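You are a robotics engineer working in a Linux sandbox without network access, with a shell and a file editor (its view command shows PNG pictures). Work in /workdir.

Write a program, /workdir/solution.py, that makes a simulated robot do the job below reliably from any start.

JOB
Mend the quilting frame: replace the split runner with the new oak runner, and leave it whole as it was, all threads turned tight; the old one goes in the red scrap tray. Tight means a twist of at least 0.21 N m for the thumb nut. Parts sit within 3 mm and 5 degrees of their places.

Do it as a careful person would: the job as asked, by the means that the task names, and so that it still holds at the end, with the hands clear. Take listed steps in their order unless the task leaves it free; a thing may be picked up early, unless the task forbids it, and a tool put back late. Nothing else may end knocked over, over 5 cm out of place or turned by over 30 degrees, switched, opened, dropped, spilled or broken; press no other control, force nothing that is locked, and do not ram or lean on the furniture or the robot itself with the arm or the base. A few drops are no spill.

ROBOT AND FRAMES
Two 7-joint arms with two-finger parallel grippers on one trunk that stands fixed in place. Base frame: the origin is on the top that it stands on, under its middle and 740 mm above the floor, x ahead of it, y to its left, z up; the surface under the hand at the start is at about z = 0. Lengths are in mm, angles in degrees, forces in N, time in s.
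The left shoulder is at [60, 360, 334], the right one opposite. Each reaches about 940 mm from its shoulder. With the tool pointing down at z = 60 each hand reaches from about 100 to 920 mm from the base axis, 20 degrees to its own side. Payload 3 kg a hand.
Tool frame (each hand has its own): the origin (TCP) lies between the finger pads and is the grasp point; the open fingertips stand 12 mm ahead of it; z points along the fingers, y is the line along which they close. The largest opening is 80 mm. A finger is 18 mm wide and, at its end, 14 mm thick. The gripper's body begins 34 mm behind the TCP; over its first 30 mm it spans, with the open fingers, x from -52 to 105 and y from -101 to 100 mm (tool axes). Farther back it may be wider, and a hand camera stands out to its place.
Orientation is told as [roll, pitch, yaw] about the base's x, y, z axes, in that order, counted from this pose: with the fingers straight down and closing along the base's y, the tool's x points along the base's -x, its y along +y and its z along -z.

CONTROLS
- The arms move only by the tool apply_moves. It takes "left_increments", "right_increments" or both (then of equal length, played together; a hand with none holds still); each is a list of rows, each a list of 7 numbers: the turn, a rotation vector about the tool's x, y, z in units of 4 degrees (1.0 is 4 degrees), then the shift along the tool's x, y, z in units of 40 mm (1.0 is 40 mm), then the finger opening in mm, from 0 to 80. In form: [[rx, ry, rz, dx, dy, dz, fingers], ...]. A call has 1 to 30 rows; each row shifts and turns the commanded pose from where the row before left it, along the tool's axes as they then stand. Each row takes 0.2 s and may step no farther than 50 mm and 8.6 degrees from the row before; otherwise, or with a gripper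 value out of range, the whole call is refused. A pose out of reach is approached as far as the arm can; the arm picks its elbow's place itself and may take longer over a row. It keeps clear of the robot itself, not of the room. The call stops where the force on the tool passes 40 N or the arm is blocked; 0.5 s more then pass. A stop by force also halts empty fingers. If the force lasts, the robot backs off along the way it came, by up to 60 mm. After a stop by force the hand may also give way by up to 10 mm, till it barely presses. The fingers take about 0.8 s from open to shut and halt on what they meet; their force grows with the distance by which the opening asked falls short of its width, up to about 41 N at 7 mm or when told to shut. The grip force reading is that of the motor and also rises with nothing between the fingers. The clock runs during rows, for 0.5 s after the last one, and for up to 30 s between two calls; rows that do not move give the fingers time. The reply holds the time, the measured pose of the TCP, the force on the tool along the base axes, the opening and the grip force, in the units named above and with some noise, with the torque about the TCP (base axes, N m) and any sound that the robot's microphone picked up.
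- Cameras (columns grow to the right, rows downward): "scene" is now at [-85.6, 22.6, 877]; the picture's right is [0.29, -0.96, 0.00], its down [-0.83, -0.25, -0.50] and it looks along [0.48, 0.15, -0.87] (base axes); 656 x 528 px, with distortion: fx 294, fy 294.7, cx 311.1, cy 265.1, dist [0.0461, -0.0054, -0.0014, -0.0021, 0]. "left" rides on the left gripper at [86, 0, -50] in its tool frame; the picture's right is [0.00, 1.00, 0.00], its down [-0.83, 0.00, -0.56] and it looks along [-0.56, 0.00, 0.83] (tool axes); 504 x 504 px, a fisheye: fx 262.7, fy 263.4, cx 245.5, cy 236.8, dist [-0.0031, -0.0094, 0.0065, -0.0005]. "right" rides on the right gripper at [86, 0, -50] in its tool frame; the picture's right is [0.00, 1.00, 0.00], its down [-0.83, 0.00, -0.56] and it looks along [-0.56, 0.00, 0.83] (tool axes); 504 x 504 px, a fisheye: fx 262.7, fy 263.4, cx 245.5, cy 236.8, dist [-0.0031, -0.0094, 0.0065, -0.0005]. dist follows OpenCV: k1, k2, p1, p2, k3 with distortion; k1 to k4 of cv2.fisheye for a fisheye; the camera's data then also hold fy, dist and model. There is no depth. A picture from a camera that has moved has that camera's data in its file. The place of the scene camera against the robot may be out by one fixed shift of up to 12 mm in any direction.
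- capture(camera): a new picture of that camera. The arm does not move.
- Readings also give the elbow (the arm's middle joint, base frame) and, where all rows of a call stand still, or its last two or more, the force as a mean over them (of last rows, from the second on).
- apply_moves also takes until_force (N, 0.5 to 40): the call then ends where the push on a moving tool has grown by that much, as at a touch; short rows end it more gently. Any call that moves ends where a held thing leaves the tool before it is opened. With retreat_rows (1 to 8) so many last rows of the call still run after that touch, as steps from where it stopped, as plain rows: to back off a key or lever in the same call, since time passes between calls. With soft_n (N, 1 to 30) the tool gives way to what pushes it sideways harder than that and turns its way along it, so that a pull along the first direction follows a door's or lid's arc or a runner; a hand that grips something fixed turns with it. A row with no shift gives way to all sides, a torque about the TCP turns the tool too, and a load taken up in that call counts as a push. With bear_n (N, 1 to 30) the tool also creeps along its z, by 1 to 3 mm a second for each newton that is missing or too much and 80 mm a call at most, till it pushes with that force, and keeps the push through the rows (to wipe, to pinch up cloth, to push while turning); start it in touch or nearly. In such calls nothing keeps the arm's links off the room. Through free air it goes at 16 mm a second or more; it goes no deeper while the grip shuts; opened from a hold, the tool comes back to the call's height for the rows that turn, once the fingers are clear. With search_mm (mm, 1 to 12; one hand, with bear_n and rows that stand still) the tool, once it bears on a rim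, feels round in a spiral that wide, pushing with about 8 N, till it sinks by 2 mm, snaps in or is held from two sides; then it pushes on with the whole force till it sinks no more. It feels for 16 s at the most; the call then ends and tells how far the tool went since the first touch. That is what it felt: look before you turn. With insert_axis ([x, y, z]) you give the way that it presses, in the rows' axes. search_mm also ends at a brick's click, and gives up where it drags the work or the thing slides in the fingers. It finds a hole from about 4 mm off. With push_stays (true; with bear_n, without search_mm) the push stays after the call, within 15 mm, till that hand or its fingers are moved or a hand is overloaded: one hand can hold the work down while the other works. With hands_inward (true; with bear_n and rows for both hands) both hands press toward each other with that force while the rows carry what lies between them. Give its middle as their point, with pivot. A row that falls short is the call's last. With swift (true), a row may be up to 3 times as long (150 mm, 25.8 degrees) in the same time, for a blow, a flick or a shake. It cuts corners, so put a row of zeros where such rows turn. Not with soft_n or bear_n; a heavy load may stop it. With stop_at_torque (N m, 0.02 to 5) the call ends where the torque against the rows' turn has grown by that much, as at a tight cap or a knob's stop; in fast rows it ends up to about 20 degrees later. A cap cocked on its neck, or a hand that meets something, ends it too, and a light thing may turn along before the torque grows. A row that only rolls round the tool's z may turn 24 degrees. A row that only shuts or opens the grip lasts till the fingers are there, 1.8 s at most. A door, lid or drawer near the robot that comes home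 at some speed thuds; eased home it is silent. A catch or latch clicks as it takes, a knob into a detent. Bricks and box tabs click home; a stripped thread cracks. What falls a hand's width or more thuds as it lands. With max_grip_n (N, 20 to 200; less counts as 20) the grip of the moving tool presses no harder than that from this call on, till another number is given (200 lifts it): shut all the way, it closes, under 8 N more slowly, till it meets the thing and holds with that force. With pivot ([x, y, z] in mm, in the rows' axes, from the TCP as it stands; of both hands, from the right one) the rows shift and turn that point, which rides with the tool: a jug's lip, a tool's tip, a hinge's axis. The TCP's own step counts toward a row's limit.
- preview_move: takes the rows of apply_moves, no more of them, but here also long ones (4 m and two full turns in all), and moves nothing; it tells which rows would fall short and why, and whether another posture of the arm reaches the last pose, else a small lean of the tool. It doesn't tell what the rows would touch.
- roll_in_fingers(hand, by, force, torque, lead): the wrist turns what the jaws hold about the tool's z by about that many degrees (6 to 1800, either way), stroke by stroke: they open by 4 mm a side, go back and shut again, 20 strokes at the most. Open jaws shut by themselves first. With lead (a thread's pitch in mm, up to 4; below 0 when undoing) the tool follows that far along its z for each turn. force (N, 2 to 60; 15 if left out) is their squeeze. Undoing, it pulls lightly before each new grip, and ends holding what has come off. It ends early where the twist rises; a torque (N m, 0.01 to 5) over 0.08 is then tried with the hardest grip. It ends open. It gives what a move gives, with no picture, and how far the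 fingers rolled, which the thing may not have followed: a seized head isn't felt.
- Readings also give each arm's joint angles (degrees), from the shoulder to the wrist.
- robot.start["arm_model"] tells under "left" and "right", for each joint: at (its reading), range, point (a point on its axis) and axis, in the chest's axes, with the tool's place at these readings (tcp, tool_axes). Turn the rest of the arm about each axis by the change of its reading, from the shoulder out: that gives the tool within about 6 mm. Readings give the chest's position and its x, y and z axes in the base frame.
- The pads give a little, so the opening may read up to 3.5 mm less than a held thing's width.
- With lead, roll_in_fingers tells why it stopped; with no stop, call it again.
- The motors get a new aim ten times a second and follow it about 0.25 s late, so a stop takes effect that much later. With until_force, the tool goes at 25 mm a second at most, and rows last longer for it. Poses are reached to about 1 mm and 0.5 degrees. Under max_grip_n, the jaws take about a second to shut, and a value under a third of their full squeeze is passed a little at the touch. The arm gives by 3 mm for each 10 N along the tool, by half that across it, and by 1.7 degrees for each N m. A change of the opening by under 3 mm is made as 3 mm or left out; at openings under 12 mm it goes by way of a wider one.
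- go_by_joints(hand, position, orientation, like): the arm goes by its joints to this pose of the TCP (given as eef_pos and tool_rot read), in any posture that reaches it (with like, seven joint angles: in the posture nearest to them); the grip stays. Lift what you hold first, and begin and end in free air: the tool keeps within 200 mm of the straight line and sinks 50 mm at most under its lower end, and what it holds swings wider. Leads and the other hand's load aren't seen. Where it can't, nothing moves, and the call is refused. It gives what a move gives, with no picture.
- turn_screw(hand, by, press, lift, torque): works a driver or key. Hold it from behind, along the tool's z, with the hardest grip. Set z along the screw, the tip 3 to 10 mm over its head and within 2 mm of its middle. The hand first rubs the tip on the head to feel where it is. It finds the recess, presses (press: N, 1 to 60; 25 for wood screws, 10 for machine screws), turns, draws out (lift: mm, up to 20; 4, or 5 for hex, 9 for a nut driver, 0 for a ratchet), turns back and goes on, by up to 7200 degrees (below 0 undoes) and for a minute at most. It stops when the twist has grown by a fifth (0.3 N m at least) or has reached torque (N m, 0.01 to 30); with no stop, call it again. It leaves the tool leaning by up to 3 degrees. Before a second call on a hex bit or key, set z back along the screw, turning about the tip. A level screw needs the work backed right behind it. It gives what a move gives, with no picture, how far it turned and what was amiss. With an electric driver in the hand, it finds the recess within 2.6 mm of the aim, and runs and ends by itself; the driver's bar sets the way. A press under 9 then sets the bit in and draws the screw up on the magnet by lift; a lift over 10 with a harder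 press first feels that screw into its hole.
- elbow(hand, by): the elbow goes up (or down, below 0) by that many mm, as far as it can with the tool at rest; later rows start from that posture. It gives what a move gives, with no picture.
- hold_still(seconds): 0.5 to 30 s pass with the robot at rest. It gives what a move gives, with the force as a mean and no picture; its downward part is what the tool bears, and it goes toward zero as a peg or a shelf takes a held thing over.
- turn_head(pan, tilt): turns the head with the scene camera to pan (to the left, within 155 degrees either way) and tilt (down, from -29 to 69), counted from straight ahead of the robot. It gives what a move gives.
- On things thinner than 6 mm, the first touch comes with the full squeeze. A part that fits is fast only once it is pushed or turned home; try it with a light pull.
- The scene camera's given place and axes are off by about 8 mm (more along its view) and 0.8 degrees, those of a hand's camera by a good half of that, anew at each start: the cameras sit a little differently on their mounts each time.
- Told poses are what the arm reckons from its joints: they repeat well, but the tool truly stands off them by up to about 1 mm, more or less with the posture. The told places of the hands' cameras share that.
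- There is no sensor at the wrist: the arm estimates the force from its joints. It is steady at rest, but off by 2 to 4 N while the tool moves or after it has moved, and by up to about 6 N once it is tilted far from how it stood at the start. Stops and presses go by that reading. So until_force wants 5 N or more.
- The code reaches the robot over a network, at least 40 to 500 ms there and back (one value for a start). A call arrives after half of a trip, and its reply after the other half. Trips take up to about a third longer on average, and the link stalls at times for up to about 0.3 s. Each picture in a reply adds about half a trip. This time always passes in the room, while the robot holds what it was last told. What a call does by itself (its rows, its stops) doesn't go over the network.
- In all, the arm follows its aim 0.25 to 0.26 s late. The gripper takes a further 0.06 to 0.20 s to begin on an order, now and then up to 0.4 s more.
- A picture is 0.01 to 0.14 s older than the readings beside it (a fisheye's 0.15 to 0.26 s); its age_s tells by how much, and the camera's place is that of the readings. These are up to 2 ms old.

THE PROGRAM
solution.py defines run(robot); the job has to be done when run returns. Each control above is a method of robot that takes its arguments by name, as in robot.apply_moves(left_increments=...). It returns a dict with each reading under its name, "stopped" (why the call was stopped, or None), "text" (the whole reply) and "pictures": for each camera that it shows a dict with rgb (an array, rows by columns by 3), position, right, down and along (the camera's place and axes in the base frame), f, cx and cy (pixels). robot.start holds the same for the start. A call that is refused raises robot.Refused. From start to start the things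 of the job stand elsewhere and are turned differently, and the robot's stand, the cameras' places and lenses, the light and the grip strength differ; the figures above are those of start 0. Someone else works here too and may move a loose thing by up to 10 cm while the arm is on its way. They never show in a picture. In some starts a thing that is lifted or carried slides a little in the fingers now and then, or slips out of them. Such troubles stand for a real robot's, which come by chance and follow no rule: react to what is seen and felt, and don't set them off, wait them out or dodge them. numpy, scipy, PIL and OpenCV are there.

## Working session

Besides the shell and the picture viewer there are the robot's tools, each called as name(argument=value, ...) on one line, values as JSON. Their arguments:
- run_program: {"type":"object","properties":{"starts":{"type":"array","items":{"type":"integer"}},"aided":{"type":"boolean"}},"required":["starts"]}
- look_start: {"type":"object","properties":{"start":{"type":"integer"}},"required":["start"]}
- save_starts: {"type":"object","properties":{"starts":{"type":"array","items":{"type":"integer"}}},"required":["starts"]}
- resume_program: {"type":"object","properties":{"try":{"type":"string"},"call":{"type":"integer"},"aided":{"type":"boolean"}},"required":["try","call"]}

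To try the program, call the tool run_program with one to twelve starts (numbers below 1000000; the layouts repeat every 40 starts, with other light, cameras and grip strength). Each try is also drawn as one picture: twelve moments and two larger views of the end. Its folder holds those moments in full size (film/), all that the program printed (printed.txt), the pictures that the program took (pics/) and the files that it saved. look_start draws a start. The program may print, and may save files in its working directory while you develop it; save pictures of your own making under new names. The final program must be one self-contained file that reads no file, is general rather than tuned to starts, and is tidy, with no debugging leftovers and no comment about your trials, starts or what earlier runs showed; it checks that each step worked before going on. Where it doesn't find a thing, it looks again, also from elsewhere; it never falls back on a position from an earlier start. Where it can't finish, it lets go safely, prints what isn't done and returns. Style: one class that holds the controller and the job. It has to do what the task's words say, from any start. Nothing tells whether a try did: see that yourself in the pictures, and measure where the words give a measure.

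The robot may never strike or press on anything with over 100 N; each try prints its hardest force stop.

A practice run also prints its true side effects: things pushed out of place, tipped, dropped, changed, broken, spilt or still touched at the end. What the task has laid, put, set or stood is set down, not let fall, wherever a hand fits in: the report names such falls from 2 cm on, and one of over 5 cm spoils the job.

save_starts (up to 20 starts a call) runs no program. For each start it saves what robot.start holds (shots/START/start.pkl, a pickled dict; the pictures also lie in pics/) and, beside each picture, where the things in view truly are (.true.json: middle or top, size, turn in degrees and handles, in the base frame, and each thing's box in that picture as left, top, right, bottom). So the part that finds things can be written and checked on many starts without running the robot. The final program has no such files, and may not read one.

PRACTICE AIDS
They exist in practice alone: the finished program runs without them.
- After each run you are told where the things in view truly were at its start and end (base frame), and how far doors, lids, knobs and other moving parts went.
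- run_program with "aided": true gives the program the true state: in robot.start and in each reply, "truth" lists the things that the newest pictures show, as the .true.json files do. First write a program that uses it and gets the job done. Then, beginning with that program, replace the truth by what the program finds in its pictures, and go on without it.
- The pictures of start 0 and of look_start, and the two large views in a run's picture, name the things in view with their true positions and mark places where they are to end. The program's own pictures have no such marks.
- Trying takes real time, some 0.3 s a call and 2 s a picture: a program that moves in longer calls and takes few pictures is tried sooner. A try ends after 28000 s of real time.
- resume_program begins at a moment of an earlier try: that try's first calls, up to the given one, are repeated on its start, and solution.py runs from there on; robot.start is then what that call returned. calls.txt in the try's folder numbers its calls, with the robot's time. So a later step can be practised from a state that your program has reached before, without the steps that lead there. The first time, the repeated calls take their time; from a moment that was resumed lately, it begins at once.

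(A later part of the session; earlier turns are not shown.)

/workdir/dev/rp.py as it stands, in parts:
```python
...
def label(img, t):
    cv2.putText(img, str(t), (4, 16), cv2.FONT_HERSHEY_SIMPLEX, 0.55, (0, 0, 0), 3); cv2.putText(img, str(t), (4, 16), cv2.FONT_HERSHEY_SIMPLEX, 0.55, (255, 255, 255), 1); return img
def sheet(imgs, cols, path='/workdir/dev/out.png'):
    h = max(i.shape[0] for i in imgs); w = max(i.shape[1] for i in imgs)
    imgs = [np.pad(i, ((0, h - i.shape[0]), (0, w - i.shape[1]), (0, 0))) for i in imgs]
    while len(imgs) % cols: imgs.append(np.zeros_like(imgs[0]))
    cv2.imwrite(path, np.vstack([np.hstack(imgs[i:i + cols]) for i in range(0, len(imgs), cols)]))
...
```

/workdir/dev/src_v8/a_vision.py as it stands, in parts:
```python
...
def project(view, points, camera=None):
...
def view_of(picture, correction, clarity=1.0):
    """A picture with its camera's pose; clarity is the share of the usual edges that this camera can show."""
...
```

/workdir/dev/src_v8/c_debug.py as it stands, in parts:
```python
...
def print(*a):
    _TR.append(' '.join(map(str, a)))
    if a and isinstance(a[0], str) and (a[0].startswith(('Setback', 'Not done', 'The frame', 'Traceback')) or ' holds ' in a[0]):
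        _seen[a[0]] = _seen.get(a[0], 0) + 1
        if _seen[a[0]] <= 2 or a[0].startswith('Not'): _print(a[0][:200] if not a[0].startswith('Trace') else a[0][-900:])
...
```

```bash
cd /workdir; sed -n 1560,1720p solution.py; ls runs/023_start176; ls runs/023_start176/pics | wc -l
```

```text
                hand = self.take(thing, target)
        if thing.form.roll and target != 'tray':
            raise RuntimeError(f'{thing.name} could not be set upright')
        if target != 'spot':
            obstacles = self.obstacles([thing, self.tray])
            cost, goal = self.best_goal(hand, thing.grip, self.goals(thing, target), obstacles)
            by_its_end = abs(thing.grip[0, 3]) > OFF_CENTRE
            if by_its_end or cost > AWKWARD and self.best_grip(thing, goal, [], obstacles).hand != hand:
                self.lay_down(hand, 'spot')
                hand = self.take(thing, target)
        if target == 'seat':
            self.put_on(hand)
        else:
            self.lay_down(hand, target)

    # ------------------------------------------------------------ threads

    def turns(self, angle, climb, opening):
        """The steps that turn the hand about its own axis and lift it, by whole tenths of a mm."""
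        count = max(1, int(np.ceil(abs(angle) / 25 - 0.02)))
        climbs = np.diff(np.round(np.linspace(0, climb, count + 1), 1))
        return [[0, 0, step, 0, 0, angle / count, opening] for step in climbs]

    def stroke(self, hand, nut, angle, squeeze):
        """Lets go of a nut, winds the wrist back, shuts on it again and turns it, anticlockwise seen from above."""
        wrist = self.state[hand + '_joint angles'][6]
        room = WRIST[1] - wrist if angle * HANDS[hand] < 0 else wrist - WRIST[0]
        back = np.sign(angle) * np.clip(30 * np.ceil((abs(angle) - room) / 30), 0, STROKE - max(-20, room))
        start = nut.seat[2, 3]
        end = np.clip(start + PITCH * angle / 360, STRETCHER_TOP, THREAD_TOP)
        sag = (self.stand[2, 3] + start + 16 - self.tool(hand)[2, 3]) / 2
        steps = [[0] * 6 + [AJAR]] + self.turns(-back, sag, AJAR) + [[0] * 6 + [AJAR], [0] * 6 + [0]]
        if not self.play(hand, steps + self.turns(angle, end - start, 0), swift=True, max_grip_n=squeeze):
            self.pause(hand, OPEN)
            self.lift(hand)
            raise RuntimeError(f'the hand was stopped while it turned {nut.name}')
        nut.seat = raised(nut.seat, end)

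    def unscrew(self, hand, nut):
        """Turns the nut between the fingers off its thread, with a turn to spare, and keeps hold of it."""
        for _ in range(int(np.ceil(((THREAD_TOP - nut.seat[2, 3]) / PITCH + 1) * 360 / STROKE))):
            self.stroke(hand, nut, STROKE, FULL)
        if self.see_mounted(self.look(hand), nut, (2, 2, 1, 0.1, 0.1, 1)).score < 0.4:
            self.pause(hand, OPEN)
            self.lift(hand)
            nut.seat = raised(nut.seat, STRETCHER_TOP)
            raise RuntimeError(f'{nut.name} has not come up its thread')

    def held_twist(self, hand):
        """Opens the fingers and gives the twist that they had on the nut."""
        self.pause(hand)
        loaded = self.state[hand + '_ft_torque'][2]
        self.pause(hand, AJAR)
        return loaded - self.state[hand + '_ft_torque'][2]

    def tighten(self, nut):
        """Runs a nut down its stud, and turns it on in short strokes till it is felt to hold the twist."""
        hand = self.get_at(nut).hand
        while nut.seat[2, 3] > STRETCHER_TOP:
            left = (nut.seat[2, 3] - STRETCHER_TOP) / PITCH * 360
            self.stroke(hand, nut, -min(STROKE, left + 20), LIGHT)
        for count, (angle, squeeze) in enumerate([(8, FIRM)] * 8 + ([(90, LIGHT)] + [(8, FULL)] * 4) * 5):
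            self.stroke(hand, nut, -angle, squeeze)
            twist = self.held_twist(hand)
            tight = twist >= np.interp(count, (7, 22), TIGHT)
            if tight:
                break
        if not self.seen_sitting(hand, nut) or not tight:
            raise RuntimeError(f'{nut.name} did not come tight')
        print(f'{nut.name} holds {twist:.2f} N m')

    def screw_on(self, nut):
        if not nut.mounted:
            self.transfer(nut, 'seat')
        self.tighten(nut)

    # ------------------------------------------------------------ the job

    def slide(self, axis, distance):
        """Slides the whole frame along one of its own axes, held by the middle of a bar, and notes how far."""
        bar = self.best_slide(self.stand, axis, distance).bar

        def choose():
            choice = self.best_slide(self.stand, axis, distance)
            choice.tool = self.stand @ bar.seat @ np.linalg.inv(choice.grip)
            return choice

        hand = self.approach(bar, choose).hand
        self.pause(hand, 0, max_grip_n=FULL)
        start, way = self.tool(hand), self.stand[:3, axis]
        self.glide(hand, pose(*(distance * way)) @ start, 7.0)
        gone = (self.tool(hand)[:3, 3] - start[:3, 3]) @ way
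        self.stand = pose(*(gone * way)) @ self.stand
        if self.slid and self.slid[-1][0] == axis:
            gone += self.slid.pop()[1]
        if abs(gone) > 10:
            self.slid.append((axis, gone))
        self.pause(hand, OPEN)
        self.sight_frame()

    def make_room(self, strain):
        for axis, distance in self.plan_slides(strain):
            self.slide(axis, distance)

    def prepare(self):
        """Finds everything, slides the frame to where the hands can get at it, and keeps spots for its parts."""
        self.find_frame()
        self.ready(self.vantage(self.stand[:2, 3], 230, range(0, 360, 90))[0])
        self.survey()
        self.make_room(self.job_strain)
        if self.slid:
            self.survey()
        for thing in self.stretchers + self.nuts:
            self.keep_spot(thing)

    def slide_back(self):
        for axis, distance in self.slid[::-1]:
            self.slide(axis, -distance)
        if self.slid:
            raise RuntimeError('the frame did not slide all the way back')

    def stages(self):
        """The job's stages in their order; each lists steps, (what is to be done, method, arguments), in any order."""
        def take_off(things):
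            return [(f'take {thing.name} off', self.transfer, (thing, 'spot')) for thing in things]

        def put_on(bars):
            return [(f'put {bar.name} on', self.transfer, (bar, 'seat')) for bar in bars]

        return [[('find the work', self.prepare, ())], take_off(self.nuts), take_off(self.stretchers),
                [('put the split runner in the scrap tray', self.transfer, (self.split, 'tray'))],
                put_on([self.new]), put_on(self.stretchers),
                [(f'screw {nut.name} on tight', self.screw_on, (nut,)) for nut in self.nuts],
                [('leave the frame where it stood', self.slide_back, ())]]

    def attempt(self, method, arguments, times):
        """Does a step, again if it goes wrong; a search of the whole table counts for five. Tells if it was done."""
        while times > 0:
            try:
                method(*arguments)
                return True
            except (RuntimeError, LookupError, self.robot.Refused) as trouble:
                print(f'Setback: {trouble}.')
                times -= 5 if isinstance(trouble, LookupError) else 1
        return False

    def work(self):
        """Goes through the stages. A step that fails waits for the rest of its stage, which may clear its way."""
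        undone = []
        for stage in self.stages():
            for times in () if undone else (5, 10):
                stage = [step for step in stage if not self.attempt(*step[1:], times)]
            undone += [step[0] for step in stage]
        self.attempt(self.empty_hands, (), 3)
        for hand in HANDS:
            self.attempt(self.rest, (hand,), 2)
        print('Not done: ' + '; '.join(undone) + '.' if undone else 'The frame is mended.')


def run(robot):
    FrameMender(robot).work()
calls.txt
film
film.png
pics
printed.txt
solution.py
434
```

```bash
cd /workdir; cat runs/023_start176/printed.txt; head -c 1500 runs/023_start176/calls.txt; echo; wc -l runs/023_start176/calls.txt; ls runs/023_start176/pics | tail -150 | tr '\n' ' '; cat dev/rp.py
```

```text
thumb nut 1 holds 0.38 N m
Setback: thumb nut 2 slipped out of the fingers.
Setback: thumb nut 2 slipped out of the fingers.
Setback: thumb nut 2 was not found.
thumb nut 3 holds 0.28 N m
thumb nut 4 holds 0.34 N m
Setback: thumb nut 2 was not found.
Setback: thumb nut 2 was not found.
Not done: screw thumb nut 2 on tight; leave the frame where it stood.
1 1.7 s go_by_joints
2 3.4 s go_by_joints
3 3.5 s capture
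4 10.6 s go_by_joints
5 11.4 s apply_moves
6 11.5 s capture
7 15.5 s go_by_joints
8 16.3 s apply_moves
9 16.4 s capture
10 21.0 s go_by_joints
11 21.8 s apply_moves
12 21.9 s capture
13 26.2 s go_by_joints
14 27.0 s apply_moves
15 27.1 s capture
16 31.7 s go_by_joints
17 32.5 s apply_moves
18 32.6 s capture
19 40.6 s go_by_joints
20 40.7 s capture
21 63.8 s go_by_joints
22 65.0 s apply_moves
23 65.8 s apply_moves
24 65.9 s capture
25 66.9 s apply_moves
26 67.7 s apply_moves
27 68.5 s apply_moves
28 68.6 s capture
29 70.3 s apply_moves
30 71.1 s apply_moves
31 71.9 s apply_moves
32 72.7 s apply_moves
33 73.5 s apply_moves
34 74.3 s apply_moves
35 75.1 s apply_moves
36 75.9 s apply_moves
37 76.7 s apply_moves
38 77.5 s apply_moves
39 78.3 s apply_moves
40 79.1 s apply_moves
41 79.8 s apply_moves
42 80.7 s apply_moves
43 83.0 s apply_moves
44 84.2 s apply_moves
45 86.6 s apply_moves
46 88.0 s apply_moves
47 89.8 s apply_moves
48 91.2 s go_by_joints
49 92.0 s apply_moves
50 92.0 s capture
51 95.4 s go_by_joints
52 96.2 s apply_moves
53 97.0 s apply_moves
54 97.1 s capture
55 98.8 s apply_moves
56 99.6 s apply_moves
57 100.4 s apply_moves
58 103.0 s apply_moves
59 104.2 s apply_moves
60 105.8 s apply_moves
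61 107.5 s apply_moves
62 109.0 s apply_moves
63 112.1 s go_by_joints
64 112.9 s apply_moves
65 112.9 s capture
66 116.0 s go_by_joints
67 116.0 s capture
68 126.4 s go_by_joints
69 127.2 s apply_moves
70 128.0 s apply_mo
1135 runs/023_start176/calls.txt
598_right.json 598_right.png 601_right.json 601_right.png 604_right.json 604_right.png 610_right.json 610_right.png 613_right.json 613_right.png 638_right.json 638_right.png 642_right.json 642_right.png 646_right.json 646_right.png 654_right.json 654_right.png 661_right.json 661_right.png 664_right.json 664_right.png 667_right.json 667_right.png 672_right.json 672_right.png 676_right.json 676_right.png 692_right.json 692_right.png 698_right.json 698_right.png 701_right.json 701_right.png 704_right.json 704_right.png 708_right.json 708_right.png 711_right.json 711_right.png 714_right.json 714_right.png 717_right.json 717_right.png 720_right.json 720_right.png 723_right.json 723_right.png 727_right.json 727_right.png 730_right.json 730_right.png 733_right.json 733_right.png 737_left.json 737_left.png 740_left.json 740_left.png 743_left.json 743_left.png 748_right.json 748_right.png 751_right.json 751_right.png 754_right.json 754_right.png 757_right.json 757_right.png 762_right.json 762_right.png 767_right.json 767_right.png 773_right.json 773_right.png 778_right.json 778_right.png 781_right.json 781_right.png 785_left.json 785_left.png 788_left.json 788_left.png 791_left.json 791_left.png 795_left.json 795_left.png 798_left.json 798_left.png 801_left.json 801_left.png 806_right.json 806_right.png 810_right.json 810_right.png 815_right.json 815_right.png 820_right.json 820_right.png 823_right.json 823_right.png 840_right.json 840_right.png 847_right.json 847_right.png 850_right.json 850_right.png 882_right.json 882_right.png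 887_left.json 887_left.png 891_left.json 891_left.png 907_left.json 907_left.png 912_left.json 912_left.png 915_left.json 915_left.png 923_left.json 923_left.png 929_left.json 929_left.png 932_left.json 932_left.png 958_left.json 958_left.png 962_right.json 962_right.png 965_right.json 965_right.png 968_right.json 968_right.png 971_right.json 971_right.png 974_right.json 974_right.png 978_right.json 978_right.png 981_right.json 981_right.png 984_right.json 984_right.png 987_right.json 987_right.png 990_right.json 990_right.png 993_right.json 993_right.png 996_right.json 996_right.png """replay helpers: R = Run('008_start43'); R.view(55); R.mender(55)"""
import pickle, glob, numpy as np, cv2, types, sys
from types import SimpleNamespace
src = open('/workdir/dev/src/a_vision.py').read() + open('/workdir/dev/src/b_job.py').read()
ns = {}
exec(compile(src, 'sol', 'exec'), ns)
globals().update({k: v for k, v in ns.items() if not k.startswith('__')})
np.set_printoptions(precision=2, suppress=True, linewidth=200)
def P(T): return 'None' if T is None else '(%.1f %.1f %.1f y%.1f)' % (*T[:3, 3], heading(T))
def F(r): return 'fit%s s%.2f n%.0f' % (P(r.pose), r.score, r.support)
class Run:
    def __init__(s, name):
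        s.dir = '/workdir/runs/' + name
        s.log = pickle.load(open(s.dir + '/log.pkl', 'rb'))
        s.calls = s.log['calls']
    def captures(s, cam=None):
        return [i + 1 for i, c in enumerate(s.calls) if c[0] == 'capture' and (cam is None or c[1]['camera'] == cam)]
    def state(s, n):
        st = dict(s.log['start'])
        for c in s.calls[:n]: st.update(c[2])
        return st
    def pic(s, n):
        name, k, d, snap = s.calls[n - 1]
        p = dict(d['pictures'][k['camera']]); p['rgb'] = cv2.imdecode(p['rgb'], 1)
        return k['camera'], p
    def mender(s, n):
        """a FrameMender in the state of capture call n (1-based), and the view"""
        m = FrameMender(SimpleNamespace(start=s.log['start']))
        m.state = s.state(n)
        name, k, d, snap = s.calls[n - 1]
        m.stand = snap['stand']; m.correction = dict(snap['corr']); m.mount = dict(snap['mount'])
        for t, v in zip(m.parts, snap['parts']):
            vars(t).update(v)
        cam, p = s.pic(n)
        view = view_of(p, m.correction[cam])
        m.calibrated = {h for h in HANDS if m.correction[h].any()}
        if s.log.get('maps'): m.maps = SimpleNamespace(**s.log['maps'])
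        if cam != 'scene':
            view.hand = view.told @ np.linalg.inv(m.mount[cam])
            m.bias[cam] = np.linalg.inv(m.reading(cam)) @ view.hand
            view.blocks = [(hand_solids(m.state[cam + '_grip_width']), view.hand)]
            for t in m.parts:
                if t.grip is not None:
                    m.held[cam] = t
        view.name = cam
        return m, view
def draw(view, items=(), scale=2, crop=None):
    img = cv2.resize(view.lens['rgb'], None, fx=scale, fy=scale, interpolation=cv2.INTER_CUBIC)[..., ::-1].copy()
    cols = [(0, 255, 0), (255, 0, 255), (255, 255, 0), (0, 255, 255)]
    for (model, where), col in zip(items, cols):
        e = moved(where, seen_edges(view, model, where))
        for u, v in project(view, e[:, :3]):
            cv2.circle(img, (int(((u + .5) * scale - .5) * 16), int(((v + .5) * scale - .5) * 16)), 16, col, -1, cv2.LINE_AA, 4)
    if crop: img = img[crop[1] * scale:crop[3] * scale, crop[0] * scale:crop[2] * scale]
    return img
def label(img, t):
    cv2.putText(img, str(t), (4, 16), cv2.FONT_HERSHEY_SIMPLEX, 0.55, (0, 0, 0), 3); cv2.putText(img, str(t), (4, 16), cv2.FONT_HERSHEY_SIMPLEX, 0.55, (255, 255, 255), 1); return img
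def sheet(imgs, cols, path='/workdir/dev/out.png'):
    h = max(i.shape[0] for i in imgs); w = max(i.shape[1] for i in imgs)
    imgs = [np.pad(i, ((0, h - i.shape[0]), (0, w - i.shape[1]), (0, 0))) for i in imgs]
    while len(imgs) % cols: imgs.append(np.zeros_like(imgs[0]))
    cv2.imwrite(path, np.vstack([np.hstack(imgs[i:i + cols]) for i in range(0, len(imgs), cols)]))
ONE = lambda form: [(form, np.eye(4))]
```

```bash
cd /workdir; sed -n 305,350p solution.py; sed -n 866,892p solution.py; cat dev/src/c_debug.py; cat dev/src/d_drop.py; ls dev dev/src
```

```text
                               for m, camera in zip(matches, cameras)])

    weight, due, window = (np.concatenate([getattr(m, key) for m in matches]) for key in ('weight', 'due', 'window'))
    values = np.zeros(6) if correction is None else np.r_[np.zeros(6), correction]
    bias = np.r_[difference(prior, where), np.zeros(len(values) - 6)]
    stiffness = 1 / np.r_[spread, [6, 6, 6, 1, 1, 1]][:len(values)] ** 2
    errors = misfit(values)
    jacobian = np.array([(misfit(values + 0.01 * e) - errors) / 0.01 for e in np.eye(len(values))]).T
    for tolerance in (2.0, 1.0, 0.5, 0.3, 0.2, 0.2):
        trust = weight / (1 + (errors / (tolerance * window)) ** 2)
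        normal_matrix = (jacobian.T * trust) @ jacobian + np.diag(stiffness)
        values = values - np.linalg.solve(normal_matrix, jacobian.T @ (trust * errors) + stiffness * (bias + values))
        errors = misfit(values)
    agreeing = (weight / (1 + (errors / 0.9) ** 4)).sum()
    return SimpleNamespace(pose=where @ nudge(values), correction=values[6:], score=agreeing / (due.sum() + 3),
                           support=agreeing, doubt=np.sqrt(np.diag(np.linalg.inv(normal_matrix))))


def fit(views, model, start, spread, reaches=(4, 4, 2, 2, 1, 1), prior=None):
    """Draws a model's pose onto the edges in the views; spread is how far each of its six numbers may go."""
    result = SimpleNamespace(pose=start)
    for reach in reaches:
        matches = [match(view, model, result.pose, reach) for view in views]
        result = solve(matches, result.pose, start if prior is None else prior, spread)
    return result


def plan_view(view, middle, half, cell, z):
    """The picture as seen from straight above at height z, rows along y and columns along x; and where it is known."""
    axis = np.arange(-half, half + 1) * cell
    points = np.stack([*np.meshgrid(middle[0] + axis, middle[1] + axis), np.full((len(axis),) * 2, float(z))], -1)
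    pixels = project(view, points)
    known = sample(view.usable, pixels, cv2.INTER_NEAREST) > 0
    for solids, matrix in view.blocks:
        coarse = points[::4, ::4]
        blocked = hidden(view.camera[:3, 3], coarse.reshape(-1, 3), matrix, solids, 1.0).reshape(coarse.shape[:2])
        known &= ~np.kron(blocked, np.ones((4, 4), bool))[:len(axis), :len(axis)]
    scale = view.lens['f'] / np.linalg.norm(view.camera[:3, 3] - [*middle[:2], z])
    image = cv2.GaussianBlur(view.image, (0, 0), max(0.1, 0.4 * cell * scale - 0.3))
    return sample(image, pixels), known


def edge_channels(image, known):
    """Per cell, the way in which it gets brighter, and the doubled angle of its colour edge."""
    level = np.log(cv2.GaussianBlur(image, (0, 0), 0.7) + 25)
    dx, dy = cv2.Sobel(level, cv2.CV_32F, 1, 0) / 8, cv2.Sobel(level, cv2.CV_32F, 0, 1) / 8
                points = carry(thing.spot, rim)
                beyond, gap = self.on_map('beyond', points).max(), self.gap(points, obstacles)
                cost = (costs[index] + beyond / 60 + max(0, beyond - 80) / 3
                        + max(0, 90 - self.on_map('inland', points).min()) / 30
                        + max(0, 20 - self.on_map('bare', points).min())
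                        + max(0, room + 17 - gap) + 15 * max(0, 8 - gap))
                if cost < best[0]:
                    tools = [goal @ pose(z=15) for goal, _ in self.goals(thing, 'spot')]
                    tools = tools[::len(tools) // 4 or 1]
                    strains = [min(self.strain(hand, tool, obstacles, room) for tool in tools) for hand in HANDS]
                    cost += min(bring + strains) + min(fetch + strains) / 2
                    best = min(best, (cost, thing.spot), key=lambda option: option[0])
        thing.spot = best[1]
        if best[0] > 4 * AWKWARD:
            raise RuntimeError(f'there is no room to lay {thing.name} down')

    def job_strain(self, stand):
        """How awkward the whole job would be with the frame standing so."""
        total, gone = 0.0, []
        for thing in (*self.nuts, *self.stretchers, self.split):
            gone.append(thing)
            goals = self.goals(thing, 'tray', stand) if thing is self.split else []
            total += self.best_grip(thing, stand @ thing.seat, goals, self.obstacles([*gone, self.tray], stand)).cost
        obstacles = self.obstacles([*gone, self.new], stand)
        return total + self.best_grip(self.new, self.new.pose, self.goals(self.new, 'seat', stand), obstacles).cost

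    def best_slide(self, stand, axis, distance):


# ======== debug wrapper (development only)
import pickle as _pk, traceback as _tb, time as _tm
np.set_printoptions(precision=2, suppress=True, linewidth=220)
_LOG = dict(calls=[], looks=[])
_depth = [0]
_TR = []
_print = print
def print(*a):
    _TR.append(' '.join(map(str, a)))
    if a and isinstance(a[0], str) and (a[0].startswith(('Setback', 'Not done', 'The frame', 'Traceback')) or ' holds ' in a[0]):
        _seen[a[0]] = _seen.get(a[0], 0) + 1
        if _seen[a[0]] <= 2 or a[0].startswith('Not'): _print(a[0][:200] if not a[0].startswith('Trace') else a[0][-900:])
_seen = {}
def _p(T): return 'None' if T is None else '(%.1f %.1f %.1f y%.1f)' % (*T[:3, 3], heading(T))
def _s(a):
    if isinstance(a, np.ndarray) and a.shape == (4, 4): return _p(a)
    if isinstance(a, SimpleNamespace):
        if hasattr(a, 'name'): return a.name
        if hasattr(a, 'image'): return 'view'
        if hasattr(a, 'score'): return 'fit%s s%.2f n%.0f d%.2f' % (_p(a.pose), a.score, a.support, a.doubt[:2].max())
        if hasattr(a, 'cost'): return '%s %s c%.1f' % (a.hand, _p(a.tool), a.cost)
        return 'ns'
    if isinstance(a, (float, np.floating)): return '%.2f' % a
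    if isinstance(a, (list, tuple)): return '[' + ','.join(_s(x) for x in a[:4]) + ']'
    if callable(a): return 'f'
    return str(a)
def _wrap(name, extra=None, enter=False):
    old = getattr(FrameMender, name)
    def new(self, *a, **k):
        pre = '%7.1f #%-4d' % (self.state['time_s'], len(_LOG['calls'])) + ' ' * _depth[0]
        if enter: print(pre + '>' + name, *[_s(x) for x in a])
        _depth[0] += 1
        try: r = old(self, *a, **k)
        finally: _depth[0] -= 1
        pre = '%7.1f #%-4d' % (self.state['time_s'], len(_LOG['calls'])) + ' ' * _depth[0]
        print(pre + name, *([] if enter else [_s(x) for x in a if not isinstance(x, list)]), '->', _s(r), extra(self, r, *a) if extra else '')
        return r
    setattr(FrameMender, name, new)
def _hand(self, r, h, *a): return '%s F%s w%.1f' % (_p(self.tool(h)), self.state[h + '_contact_force'], self.state[h + '_grip_width'])
for _n in 'transfer calibrate sight survey slide put_on lay_down take tighten pass_over set_upright sight_frame'.split(): _wrap(_n, enter=True)
_wrap('find_lost', lambda s, r, t: 'LOST r%d %s' % (t.form.roll, _p(t.pose)), enter=True)
_wrap('way_out', lambda s, r, h: 'OUT %s' % (difference(r[0] @ s.held[h].grip, r[-1] @ s.held[h].grip) if r else None))
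for _n in 'recognise see_mounted sits plan_slides see_loose redness held_twist'.split(): _wrap(_n)
_wrap('see_frame', lambda s, r, *a: _p(s.stand))
_wrap('studs', lambda s, r, *a: difference(s.stand, r))
_wrap('keep_spot', lambda s, r, t, *a: _p(t.spot))
_wrap('follow', lambda s, r, v, t: '%s looks %s' % (difference(pose(yaw=round(heading(t.grip) / 180) * 180), t.grip), difference(pose(yaw=round(heading(t.looks) / 180) * 180), t.looks)))
_wrap('settle', lambda s, r, h, t: difference(s.tool(h), t))
_wrap('see_leaflet', lambda s, r, *a: _p(s.leaflet)); _wrap('circle_down', _hand); _wrap('draw_off', lambda s, r, h, *a: _hand(s, r, h)); _wrap('enter', lambda s, r, h, *a: 'top %.1f' % carry(s.tool(h) @ s.held[h].grip, 0.8 * footprint(s.held[h].form))[:, 2].max())
_wrap('touch_down', _hand); _wrap('unscrew', _hand); _wrap('let_go', _hand)
_wrap('stroke', lambda s, r, h, *a: _hand(s, r, h) + ' g%.0f T%.2f q%.0f' % (s.state[h + '_grasp_force'], s.state[h + '_ft_torque'][2], s.state[h + '_joint angles'][6]))
_oc = FrameMender.call
def _call(self, name, **k):
    try: r = _oc(self, name, **k)
    except Exception as e:
        print('REFUSED', name, {a: b for a, b in k.items() if 'incr' not in a}, e); raise
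    d = dict(r)
    if d.get('pictures'): d['pictures'] = {c: {**p, 'rgb': cv2.imencode('.png', p['rgb'])[1]} for c, p in d['pictures'].items()}
    snap = dict(stand=self.stand, corr=dict(self.correction), mount=dict(self.mount), maps=None,
                parts=[{a: b for a, b in vars(t).items() if a != 'form'} for t in self.parts]) if name == 'capture' else None
    _LOG['calls'].append((name, k, d, snap))
    snd = [l for l in r.get('text', '').split('\n') if 'sound' in l.lower() or 'heard' in l.lower()]
    if (r.get('stopped') and 'until_force' not in k) or snd: print('%7.1f #%-4d  !!' % (self.state['time_s'], len(_LOG['calls'])), name, r.get('stopped'), snd)
    return r
FrameMender.call = _call
def run(robot):
    _LOG['start'] = dict(robot.start); m = FrameMender(robot)
    try: m.work()
    except Exception: print(_tb.format_exc())
    _LOG['maps'] = None if m.maps is None else vars(m.maps)
    _pk.dump(_LOG, open('log.pkl', 'wb'))
    print('END', m.state['time_s'], 'calls', len(_LOG['calls']), 'corr', m.correction)
    open('trace.txt', 'w').write('\n'.join(_TR) + '\n')


# ======== drop harness (development only)
_wrap('by_joints', lambda s, r, h, *a: str(np.round(s.state[h + '_joint angles']))) if VERBOSE else None
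def _truth(self, thing):
    r = self.robot.capture(camera='scene') if False else self.state
    name = {'thumb': 'thumb nut', 'new': 'oak runner', 'split': 'split runner', 'stretcher': 'frame stretcher'}[thing.name.split()[0]]
    c = [t for t in r.get('truth', {}).get('things', []) if t['name'] == name] if isinstance(r.get('truth'), dict) else [t for t in r.get('truth', []) if t['name'] == name]
    if not c: return 'no truth'
    mid = carry(thing.pose, [0, 0, thing.form.half[2]])
    t = min(c, key=lambda t: np.linalg.norm(np.array(t['centre']) - mid))
    return 'mid %s truth %s size %s yaw %s tilt %s err %.1f' % (mid.round(), t['centre'], t['size'], t['yaw'], t['tilt'], np.linalg.norm(np.array(t['centre']) - mid))
_fl = FrameMender.find_lost
_oc2 = FrameMender.candidates
def _cand(self, views, thing, middle):
    c = sorted(_oc2(self, views, thing, middle), key=lambda f: -f.score ** 2 * f.support)
    if c:
        rest = [f for f in c if f.form is not c[0].form or apart(f.pose, c[0].pose) > 0.3 * c[0].form.half[0] + 10]
        print('CAND', ['r%d %s' % (f.form.roll, _s(f)) for f in c[:1] + rest[:1]])
    return c
FrameMender.candidates = _cand
def _find_lost(self, thing):
    _fl(self, thing)
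    print('FOUND #%d' % len(_LOG['calls']), thing.name, 'roll', thing.form.roll, _p(thing.pose), Rotation.from_matrix(thing.pose[:3, :3]).as_euler('xyz', degrees=True)[:2].round(), _truth(self, thing))
FrameMender.find_lost = _find_lost
_take = FrameMender.take
_dropped = {}
def _drop(self, hand, thing, target, mode, rng):
    print('DROP #%d' % len(_LOG['calls']), thing.name, target, mode)
    if mode == 'flip':
        hand = self.pass_over(hand)
        thing.form = thing.forms[-1]
        self.lay_down(hand, 'spot')
        thing.form, thing.lost = thing.forms[0], True
        raise RuntimeError('test flip')
    if mode == 'side':
        self.keep_spot(thing)
        if self.on_map('inland', thing.spot[None, :3, 3])[0] < 130: mode = 'plain'
    if mode == 'side':
        goal = self.best_goal(hand, thing.grip, self.goals(thing, 'spot'), self.obstacles([thing]))[1]
        tool = raised(goal @ np.linalg.inv(thing.grip), 175)
        if thing.form.round:
            st = self.station(hand, tool); st[3] = 0; st[2] = 150
            self.travel(hand, self.at_station(hand, st))
            self.shift(hand, [0, 0, 0, 0, -rng.uniform(55, 75), 0])
        else:
            self.travel(hand, tool)
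            self.shift(hand, [0, 0, 0, rng.choice([-1, 1]) * rng.uniform(45, 55), 0, 0])
            self.rise(hand, -95, 5.0, until_force=8.0)
    elif mode == 'near':
        self.shift(hand, [*rng.uniform(-1, 1, 2) * [8, 12], -rng.uniform(0, 25), *(rng.uniform(-1, 1, 3) * [3, 3, 6])])
    else:
        here = self.tool(hand)
        if target == 'spot': self.keep_spot(thing)
        there = self.best_goal(hand, thing.grip, self.goals(thing, target), self.obstacles([thing]))[1] @ np.linalg.inv(thing.grip)
        a, b = self.station(hand, here), self.station(hand, raised(there, 150))
        st = a + rng.uniform(0, 1) * (b - a)
        self.travel(hand, self.at_station(hand, st))
        self.shift(hand, [0, 0, 0, *(rng.uniform(-1, 1, 2) * ([20, 20] if thing.form.round else [20, 5])), 0])
    self.pause(hand, 50)
def _take2(self, thing, target):
    hand = _take(self, thing, target)
    rng = self.__dict__.setdefault('rng', np.random.default_rng(int(abs(self.robot.start['left_eef_pos'][0]) * 10 + abs(self.robot.start['right_eef_pos'][1]) * 1000)))
    if thing.form.roll: return hand
    key = (thing.name, target)
    todo = _dropped.setdefault(key, list(SCHEDULE(thing, target, rng)))
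    if todo: _drop(self, hand, thing, target, todo.pop(0), rng)
    return hand
FrameMender.take = _take2
dev:
0_plan.png
16_plan.png
17_plan.png
20_plan.png
61_plan.png
67_plan.png
base.py
base2.py
build.sh
build_drop.sh
cal006.npy
cam.py
e1.py
e2.py
ed.py
edit1.py
geo.py
geo2.py
kin.py
leaf.png
lint.py
m.png
m2.png
m_a.png
m_b.png
margins.py
mont.py
out.png
p0.txt
p1.txt
p2.txt
rp.py
s_job.py
s_job2.py
s_mech.py
s_tip.py
shotsheet.py
src
src_v1
src_v2
src_v3
src_v4
src_v5
src_v6
src_v7
src_v8
surv.py
surveys.pkl
t.py
t1.py
t2.py
t3.py
t4.py
t5.py
t6.py
t7.py
t_cal.py
t_dims.py
t_ground.py
t_plan.py
t_scene.py
t_tray.py
tray_views.pkl
truth.py
viz.py
x_dither.py

dev/src:
a_vision.py
b_job.py
c_debug.py
d_drop.py
```

```bash
cd /workdir/dev; cat > t_176.py <<'EOF'
from rp import *
import json, os, re
D='/workdir/runs/023_start176/pics/'
def load(n):
    f=glob.glob(D+'%03d_*.json'%n)[0]
    p=json.load(open(f)); p['rgb']=cv2.imread(f[:-5]+'.png')[...,::-1].copy()
    return f.split('_')[-1][:-5], p
if __name__=='__main__':
    ns_=sorted(int(os.path.basename(f).split('_')[0]) for f in glob.glob(D+'*.json'))
    imgs=[]
    for n in ns_:
        if 660<n<802:
            cam,p=load(n)
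            v=view_of(p,np.zeros(6))
            u=project(v,np.array([[652,-220,14.]]))[0]
            print(n,cam,np.round(p['position']),u.round())
            img=p['rgb'][...,::-1].copy()
            if 0<u[0]<504 and 0<u[1]<504: cv2.circle(img,tuple(u.astype(int)),30,(0,255,0),1)
            if n>690: imgs.append(label(cv2.resize(img,None,fx=.6,fy=.6,interpolation=cv2.INTER_AREA),n))
    sheet(imgs[:24],6)
EOF
python t_176.py
```

```text
661 right [ 577. -206.  270.] [232. 155.]
664 right [ 706. -280.  270.] [261. 159.]
667 right [ 737. -163.  270.] [252. 179.]
672 right [ 721. -269.  200.] [243. 193.]
676 right [ 721. -269.  139.] [244. 236.]
692 right [ 721. -268.   78.] [244. 322.]
698 right [ 563. -221.  270.] [246. 167.]
701 right [ 692. -295.  270.] [243. 164.]
704 right [ 724. -178.  270.] [245. 163.]
708 right [ 541. -408.  230.] [243. 287.]
711 right [ 866. -221.  230.] [245. 284.]
714 right [541. -33. 230.] [249. 287.]
717 right [ 542. -376.  270.] [ 95. 169.]
720 right [ 500. -215.  270.] [393. 100.]
723 right [ 414. -301.  270.] [306. 276.]
727 right [586.  -1. 270.] [447.  55.]
730 right [457.  74. 270.] [258. 328.]
733 right [457. -75. 270.] [35. 91.]
737 left [ 334. -216.  270.] [ 395. -108.]
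740 left [ 213. -220.  270.] [246. 353.]
743 left [ 342. -295.  271.] [-0. 60.]
748 right [145.  42. 270.] [256. 382.]
751 right [177. -75. 270.] [-28. 209.]
754 right [306.  -1. 271.] [ 428. -127.]
757 right [414. 219. 270.] [  9. 265.]
762 right [500. 173. 270.] [ 116. -168.]
767 right [574. 262. 270.] [500. 235.]
773 right [257. 145. 270.] [-68.  91.]
778 right [346. 259. 270.] [552. -19.]
781 right [225. 262. 270.] [162. 383.]
785 left [542. 485. 271.] [ 416. -228.]
788 left [543. 634. 270.] [417. 375.]
791 left [413. 560. 270.] [-55. 257.]
795 left [334. 557. 270.] [ 534. -151.]
798 left [216. 674. 270.] [226. 425.]
801 left [216. 525. 270.] [-112.   -1.]
```

View /workdir/dev/out.png

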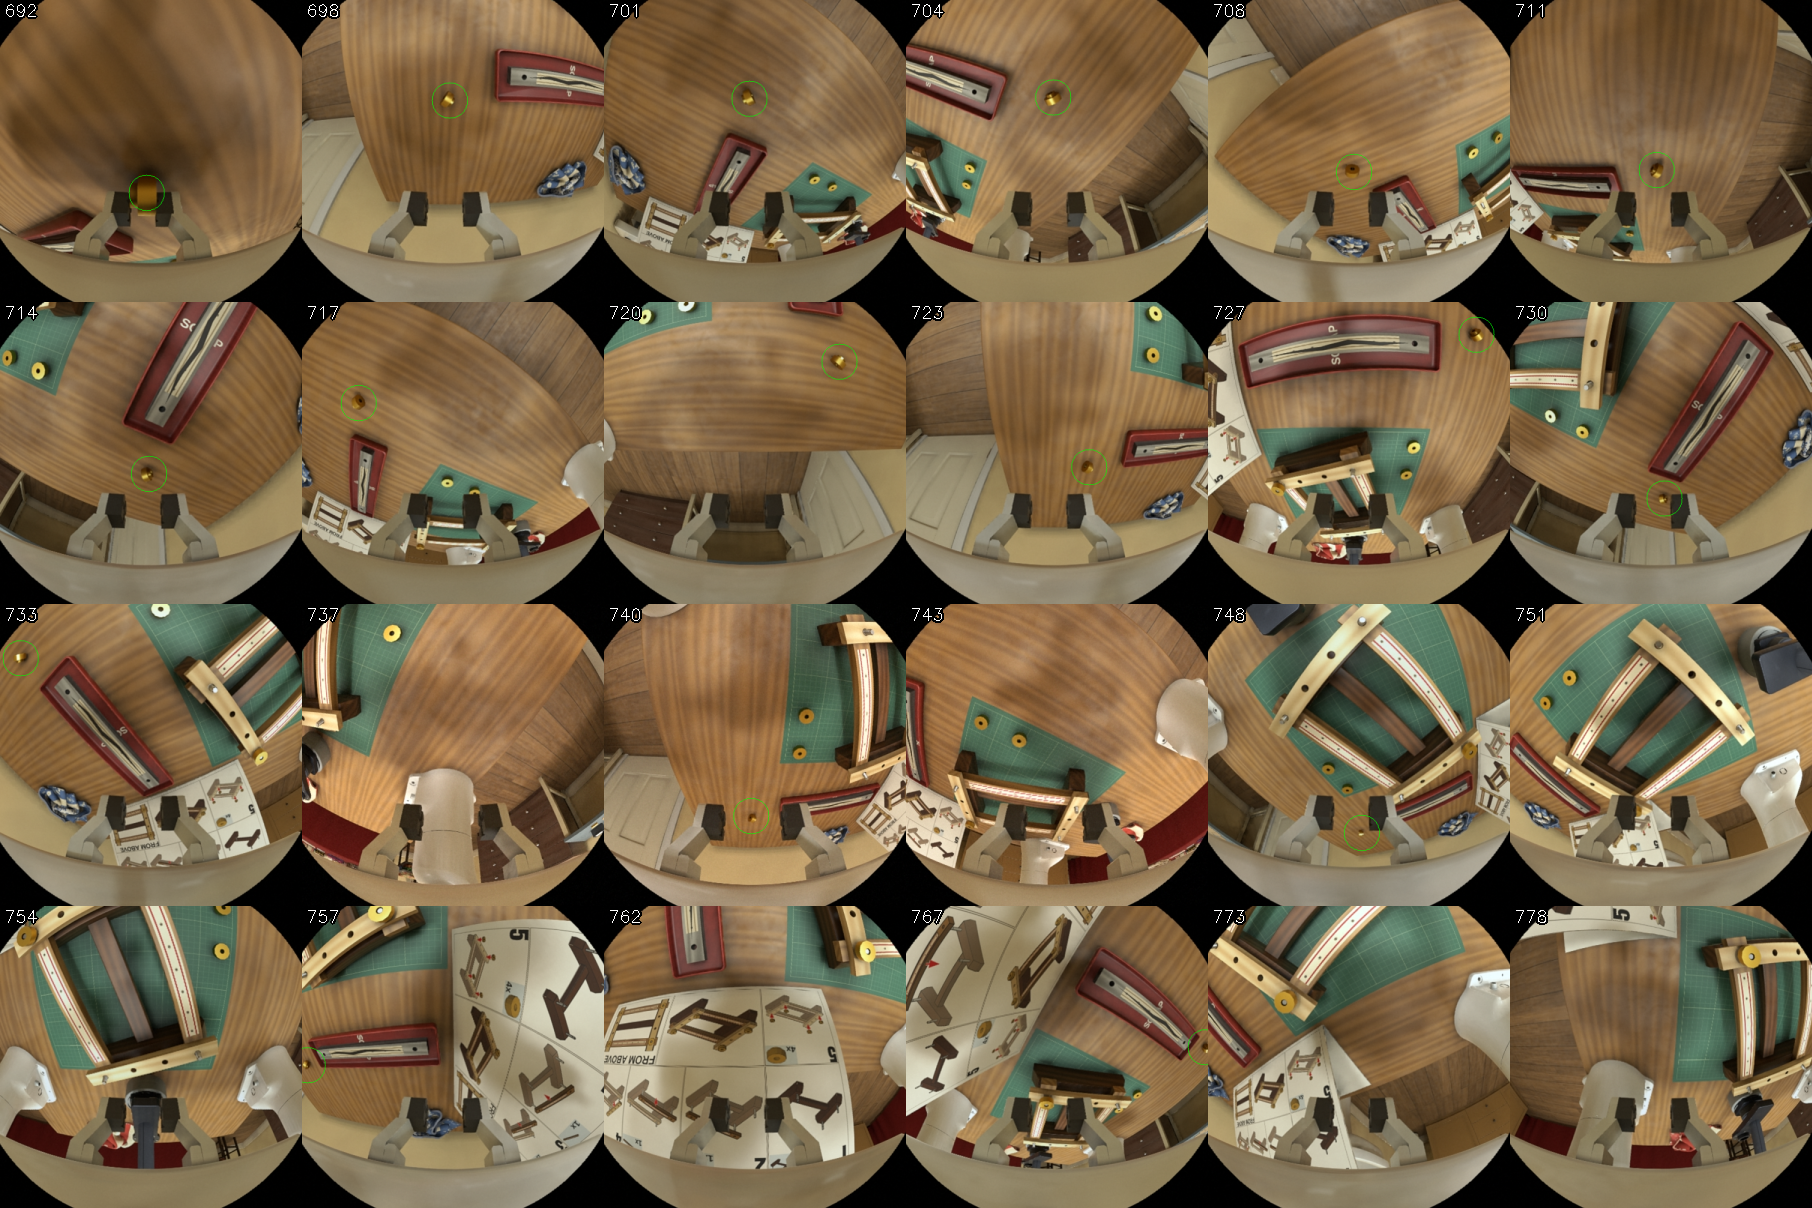

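```bash
cd /workdir/dev; cat > t_176b.py <<'EOF'
from t_176 import *
imgs=[]
for n in [638,642,646,654,661,664,667,672,676,692,698,701,704,708,711,714,717,720]:
    cam,p=load(n); v=view_of(p,np.zeros(6))
    u=project(v,np.array([[652,-220,14.]]))[0].round().astype(int)
    img=np.pad(p['rgb'][...,::-1],((300,300),(300,300),(0,0)))
    r=60 if n==692 else 40 if n in(672,676) else 24
    if n<660: imgs.append(label(cv2.resize(p['rgb'][...,::-1].copy(),(288,288),interpolation=cv2.INTER_AREA),n)); continue
    c=img[300+u[1]-r:300+u[1]+r,300+u[0]-r:300+u[0]+r]
    imgs.append(label(cv2.resize(c,(288,288),interpolation=cv2.INTER_CUBIC),n))
sheet(imgs,6)
EOF
python t_176b.py; sed -n 630,700p ../runs/023_start176/calls.txt | tr '\n' ';'
```

```text
630 1042.6 s apply_moves;631 1043.4 s apply_moves;632 1044.2 s apply_moves;633 1045.0 s apply_moves;634 1045.8 s apply_moves;635 1046.6 s apply_moves;636 1047.5 s apply_moves;637 1048.2 s apply_moves;638 1050.6 s apply_moves;639 1051.8 s apply_moves;640 1052.6 s apply_moves;641 1052.7 s capture;642 1054.5 s apply_moves;643 1055.5 s apply_moves;644 1057.5 s apply_moves;645 1061.7 s go_by_joints;646 1062.6 s apply_moves;647 1062.7 s capture;648 1067.8 s go_by_joints;649 1068.6 s apply_moves;650 1068.7 s capture;651 1072.1 s go_by_joints;652 1072.9 s apply_moves;653 1073.0 s capture;654 1098.4 s go_by_joints;655 1099.2 s apply_moves;656 1099.3 s capture;657 1104.2 s go_by_joints;658 1105.0 s apply_moves;659 1105.1 s capture;660 1113.5 s go_by_joints;661 1114.3 s apply_moves;662 1114.4 s capture;663 1138.3 s go_by_joints;664 1139.1 s apply_moves;665 1139.2 s capture;666 1146.3 s go_by_joints;667 1147.1 s apply_moves;668 1147.2 s capture;669 1151.5 s go_by_joints;670 1152.3 s apply_moves;671 1152.4 s capture;672 1179.8 s go_by_joints;673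 1180.6 s apply_moves;674 1180.7 s capture;675 1187.5 s go_by_joints;676 1188.3 s apply_moves;677 1188.4 s capture;678 1192.6 s go_by_joints;679 1193.4 s apply_moves;680 1193.5 s capture;681 1216.7 s go_by_joints;682 1219.7 s go_by_joints;683 1220.5 s apply_moves;684 1220.6 s capture;685 1225.3 s go_by_joints;686 1226.1 s apply_moves;687 1226.2 s capture;688 1233.2 s go_by_joints;689 1234.0 s apply_moves;690 1234.1 s capture;691 1261.8 s go_by_joints;692 1264.9 s go_by_joints;693 1265.7 s apply_moves;694 1265.8 s capture;695 1269.3 s go_by_joints;696 1270.1 s apply_moves;697 1270.2 s capture;698 1274.5 s go_by_joints;699 1275.3 s apply_moves;700 1275.4 s capture;
```

View /workdir/dev/out.png

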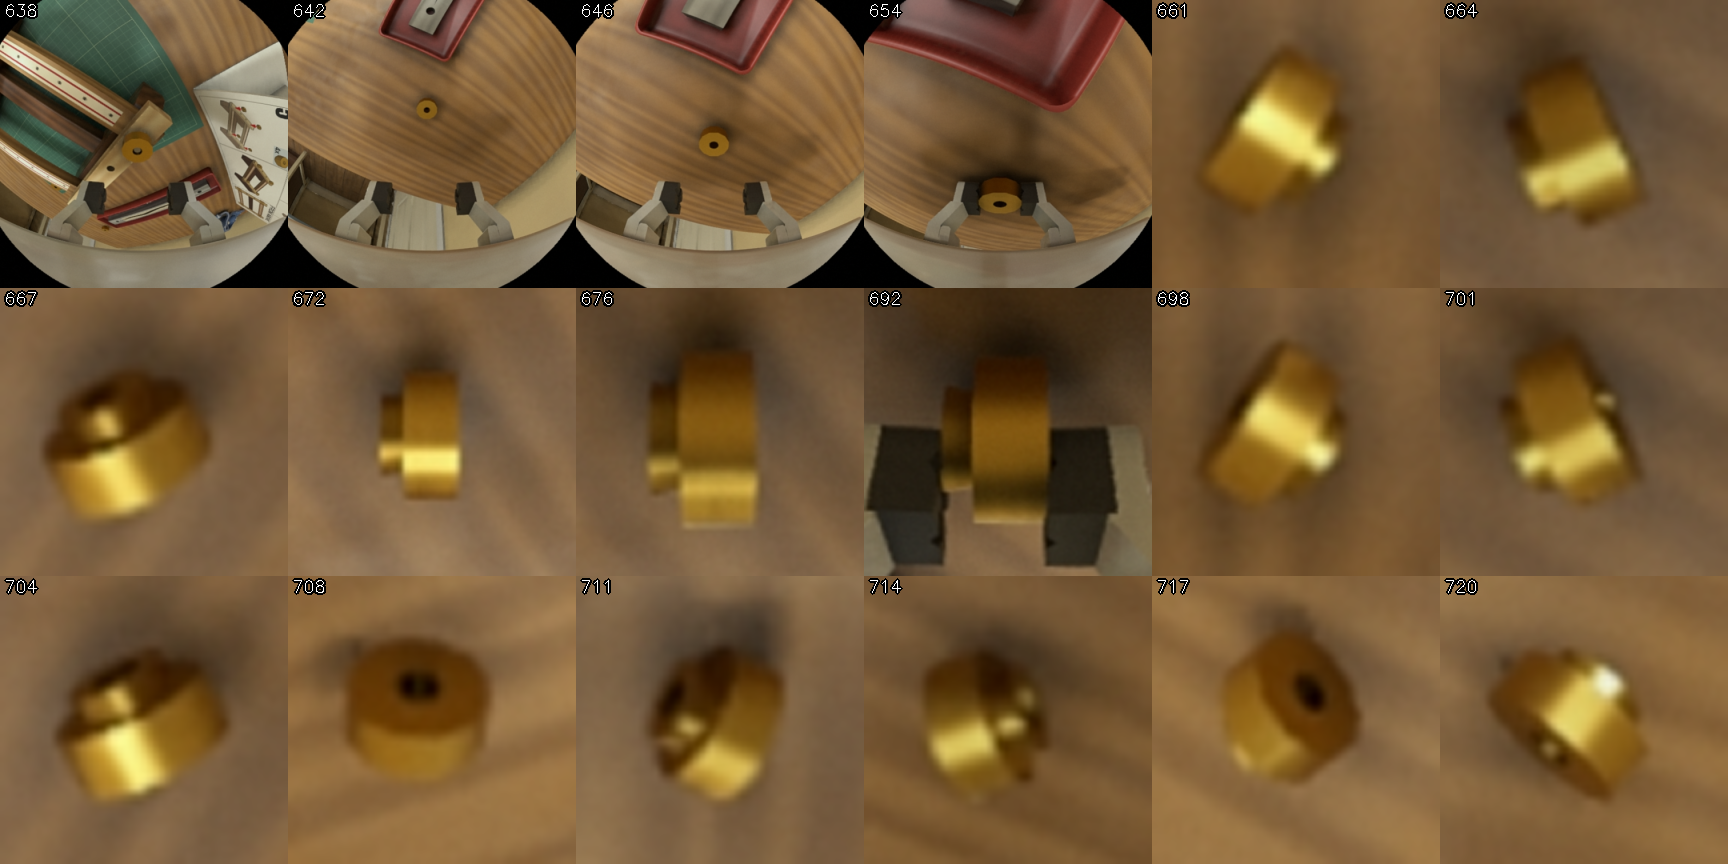

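save_starts(starts=[176])

```text
shots/176: start.pkl, pics/000_scene.true.json, pics/000_right.true.json, pics/000_left.true.json
```

```bash
cd /workdir; ls runs/023_start176/pics | head -30 | tr '\n' ' '; cat runs/023_start176/pics/698_right.json; grep -a -h "CAND\|find_lost" runs/02[0-2]*/trace.txt | grep -av ">find" | head -40
```

```text
000_left.json 000_left.png 000_right.json 000_right.png 000_scene.json 000_scene.png 003_scene.json 003_scene.png 007_right.json 007_right.png 011_right.json 011_right.png 015_right.json 015_right.png 019_right.json 019_right.png 023_right.json 023_right.png 026_scene.json 026_scene.png 031_right.json 031_right.png 035_right.json 035_right.png 061_right.json 061_right.png 066_right.json 066_right.png 080_right.json 080_right.png {"position": [563.0, -221.2, 270.4], "right": [0.0003, 1.0, 0.0009], "down": [0.8258, -0.0008, 0.5639], "along": [0.5639, 0.0006, -0.8258], "f": 262.7, "cx": 245.5, "cy": 236.8, "fy": 263.4, "dist": [-0.0031, -0.0094, 0.0065, -0.0005], "model": "fisheye", "age_s": 0.221}  458.1 #173   find_lost -> None LOST r0 (337.7 96.1 0.2 y-1.4)
  457.5 #189   find_lost -> None LOST r0 (167.6 -33.6 89.6 y-0.9)
  510.9 #177   find_lost -> None LOST r0 (383.5 67.9 0.1 y0.1)
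  683.2 #332   find_lost -> None LOST r180 (473.4 409.5 -0.3 y123.7)
  771.3 #379   find_lost -> None LOST r0 (472.3 -167.4 -0.8 y163.8)
  846.3 #420   find_lost -> None LOST r0 (472.9 -166.8 -0.8 y163.4)
 1376.2 #759   find_lost -> None LOST r180 (311.7 -202.7 8.2 y-3.3)
  685.8 #342   find_lost -> None LOST r0 (591.0 31.6 -0.2 y105.8)
  759.6 #418   find_lost -> None LOST r90 (347.8 229.3 -0.2 y-21.7)
  858.5 #474   find_lost -> None LOST r0 (504.5 -294.2 -0.3 y175.8)
  762.9 #446   find_lost -> None LOST r0 (466.9 86.0 -0.4 y-0.4)
  487.4 #180   find_lost -> None LOST r0 (267.9 -171.1 89.5 y-0.8)
  215.6 #104   find_lost -> None LOST r180 (564.1 -156.3 -1.1 y0.0)
  293.3 #150   find_lost -> None LOST r180 (495.5 -185.7 -0.6 y-0.7)
  400.7 #168   find_lost -> None LOST r90 (224.6 112.5 -0.9 y-78.1)
  538.1 #225    find_lost -> None LOST r90 (260.1 199.9 0.2 y156.7)
  601.7 #248   find_lost -> None LOST r0 (253.6 180.7 -0.3 y0.2)
  976.9 #593   find_lost -> None LOST r0 (453.3 233.4 -0.2 y-1.8)
```

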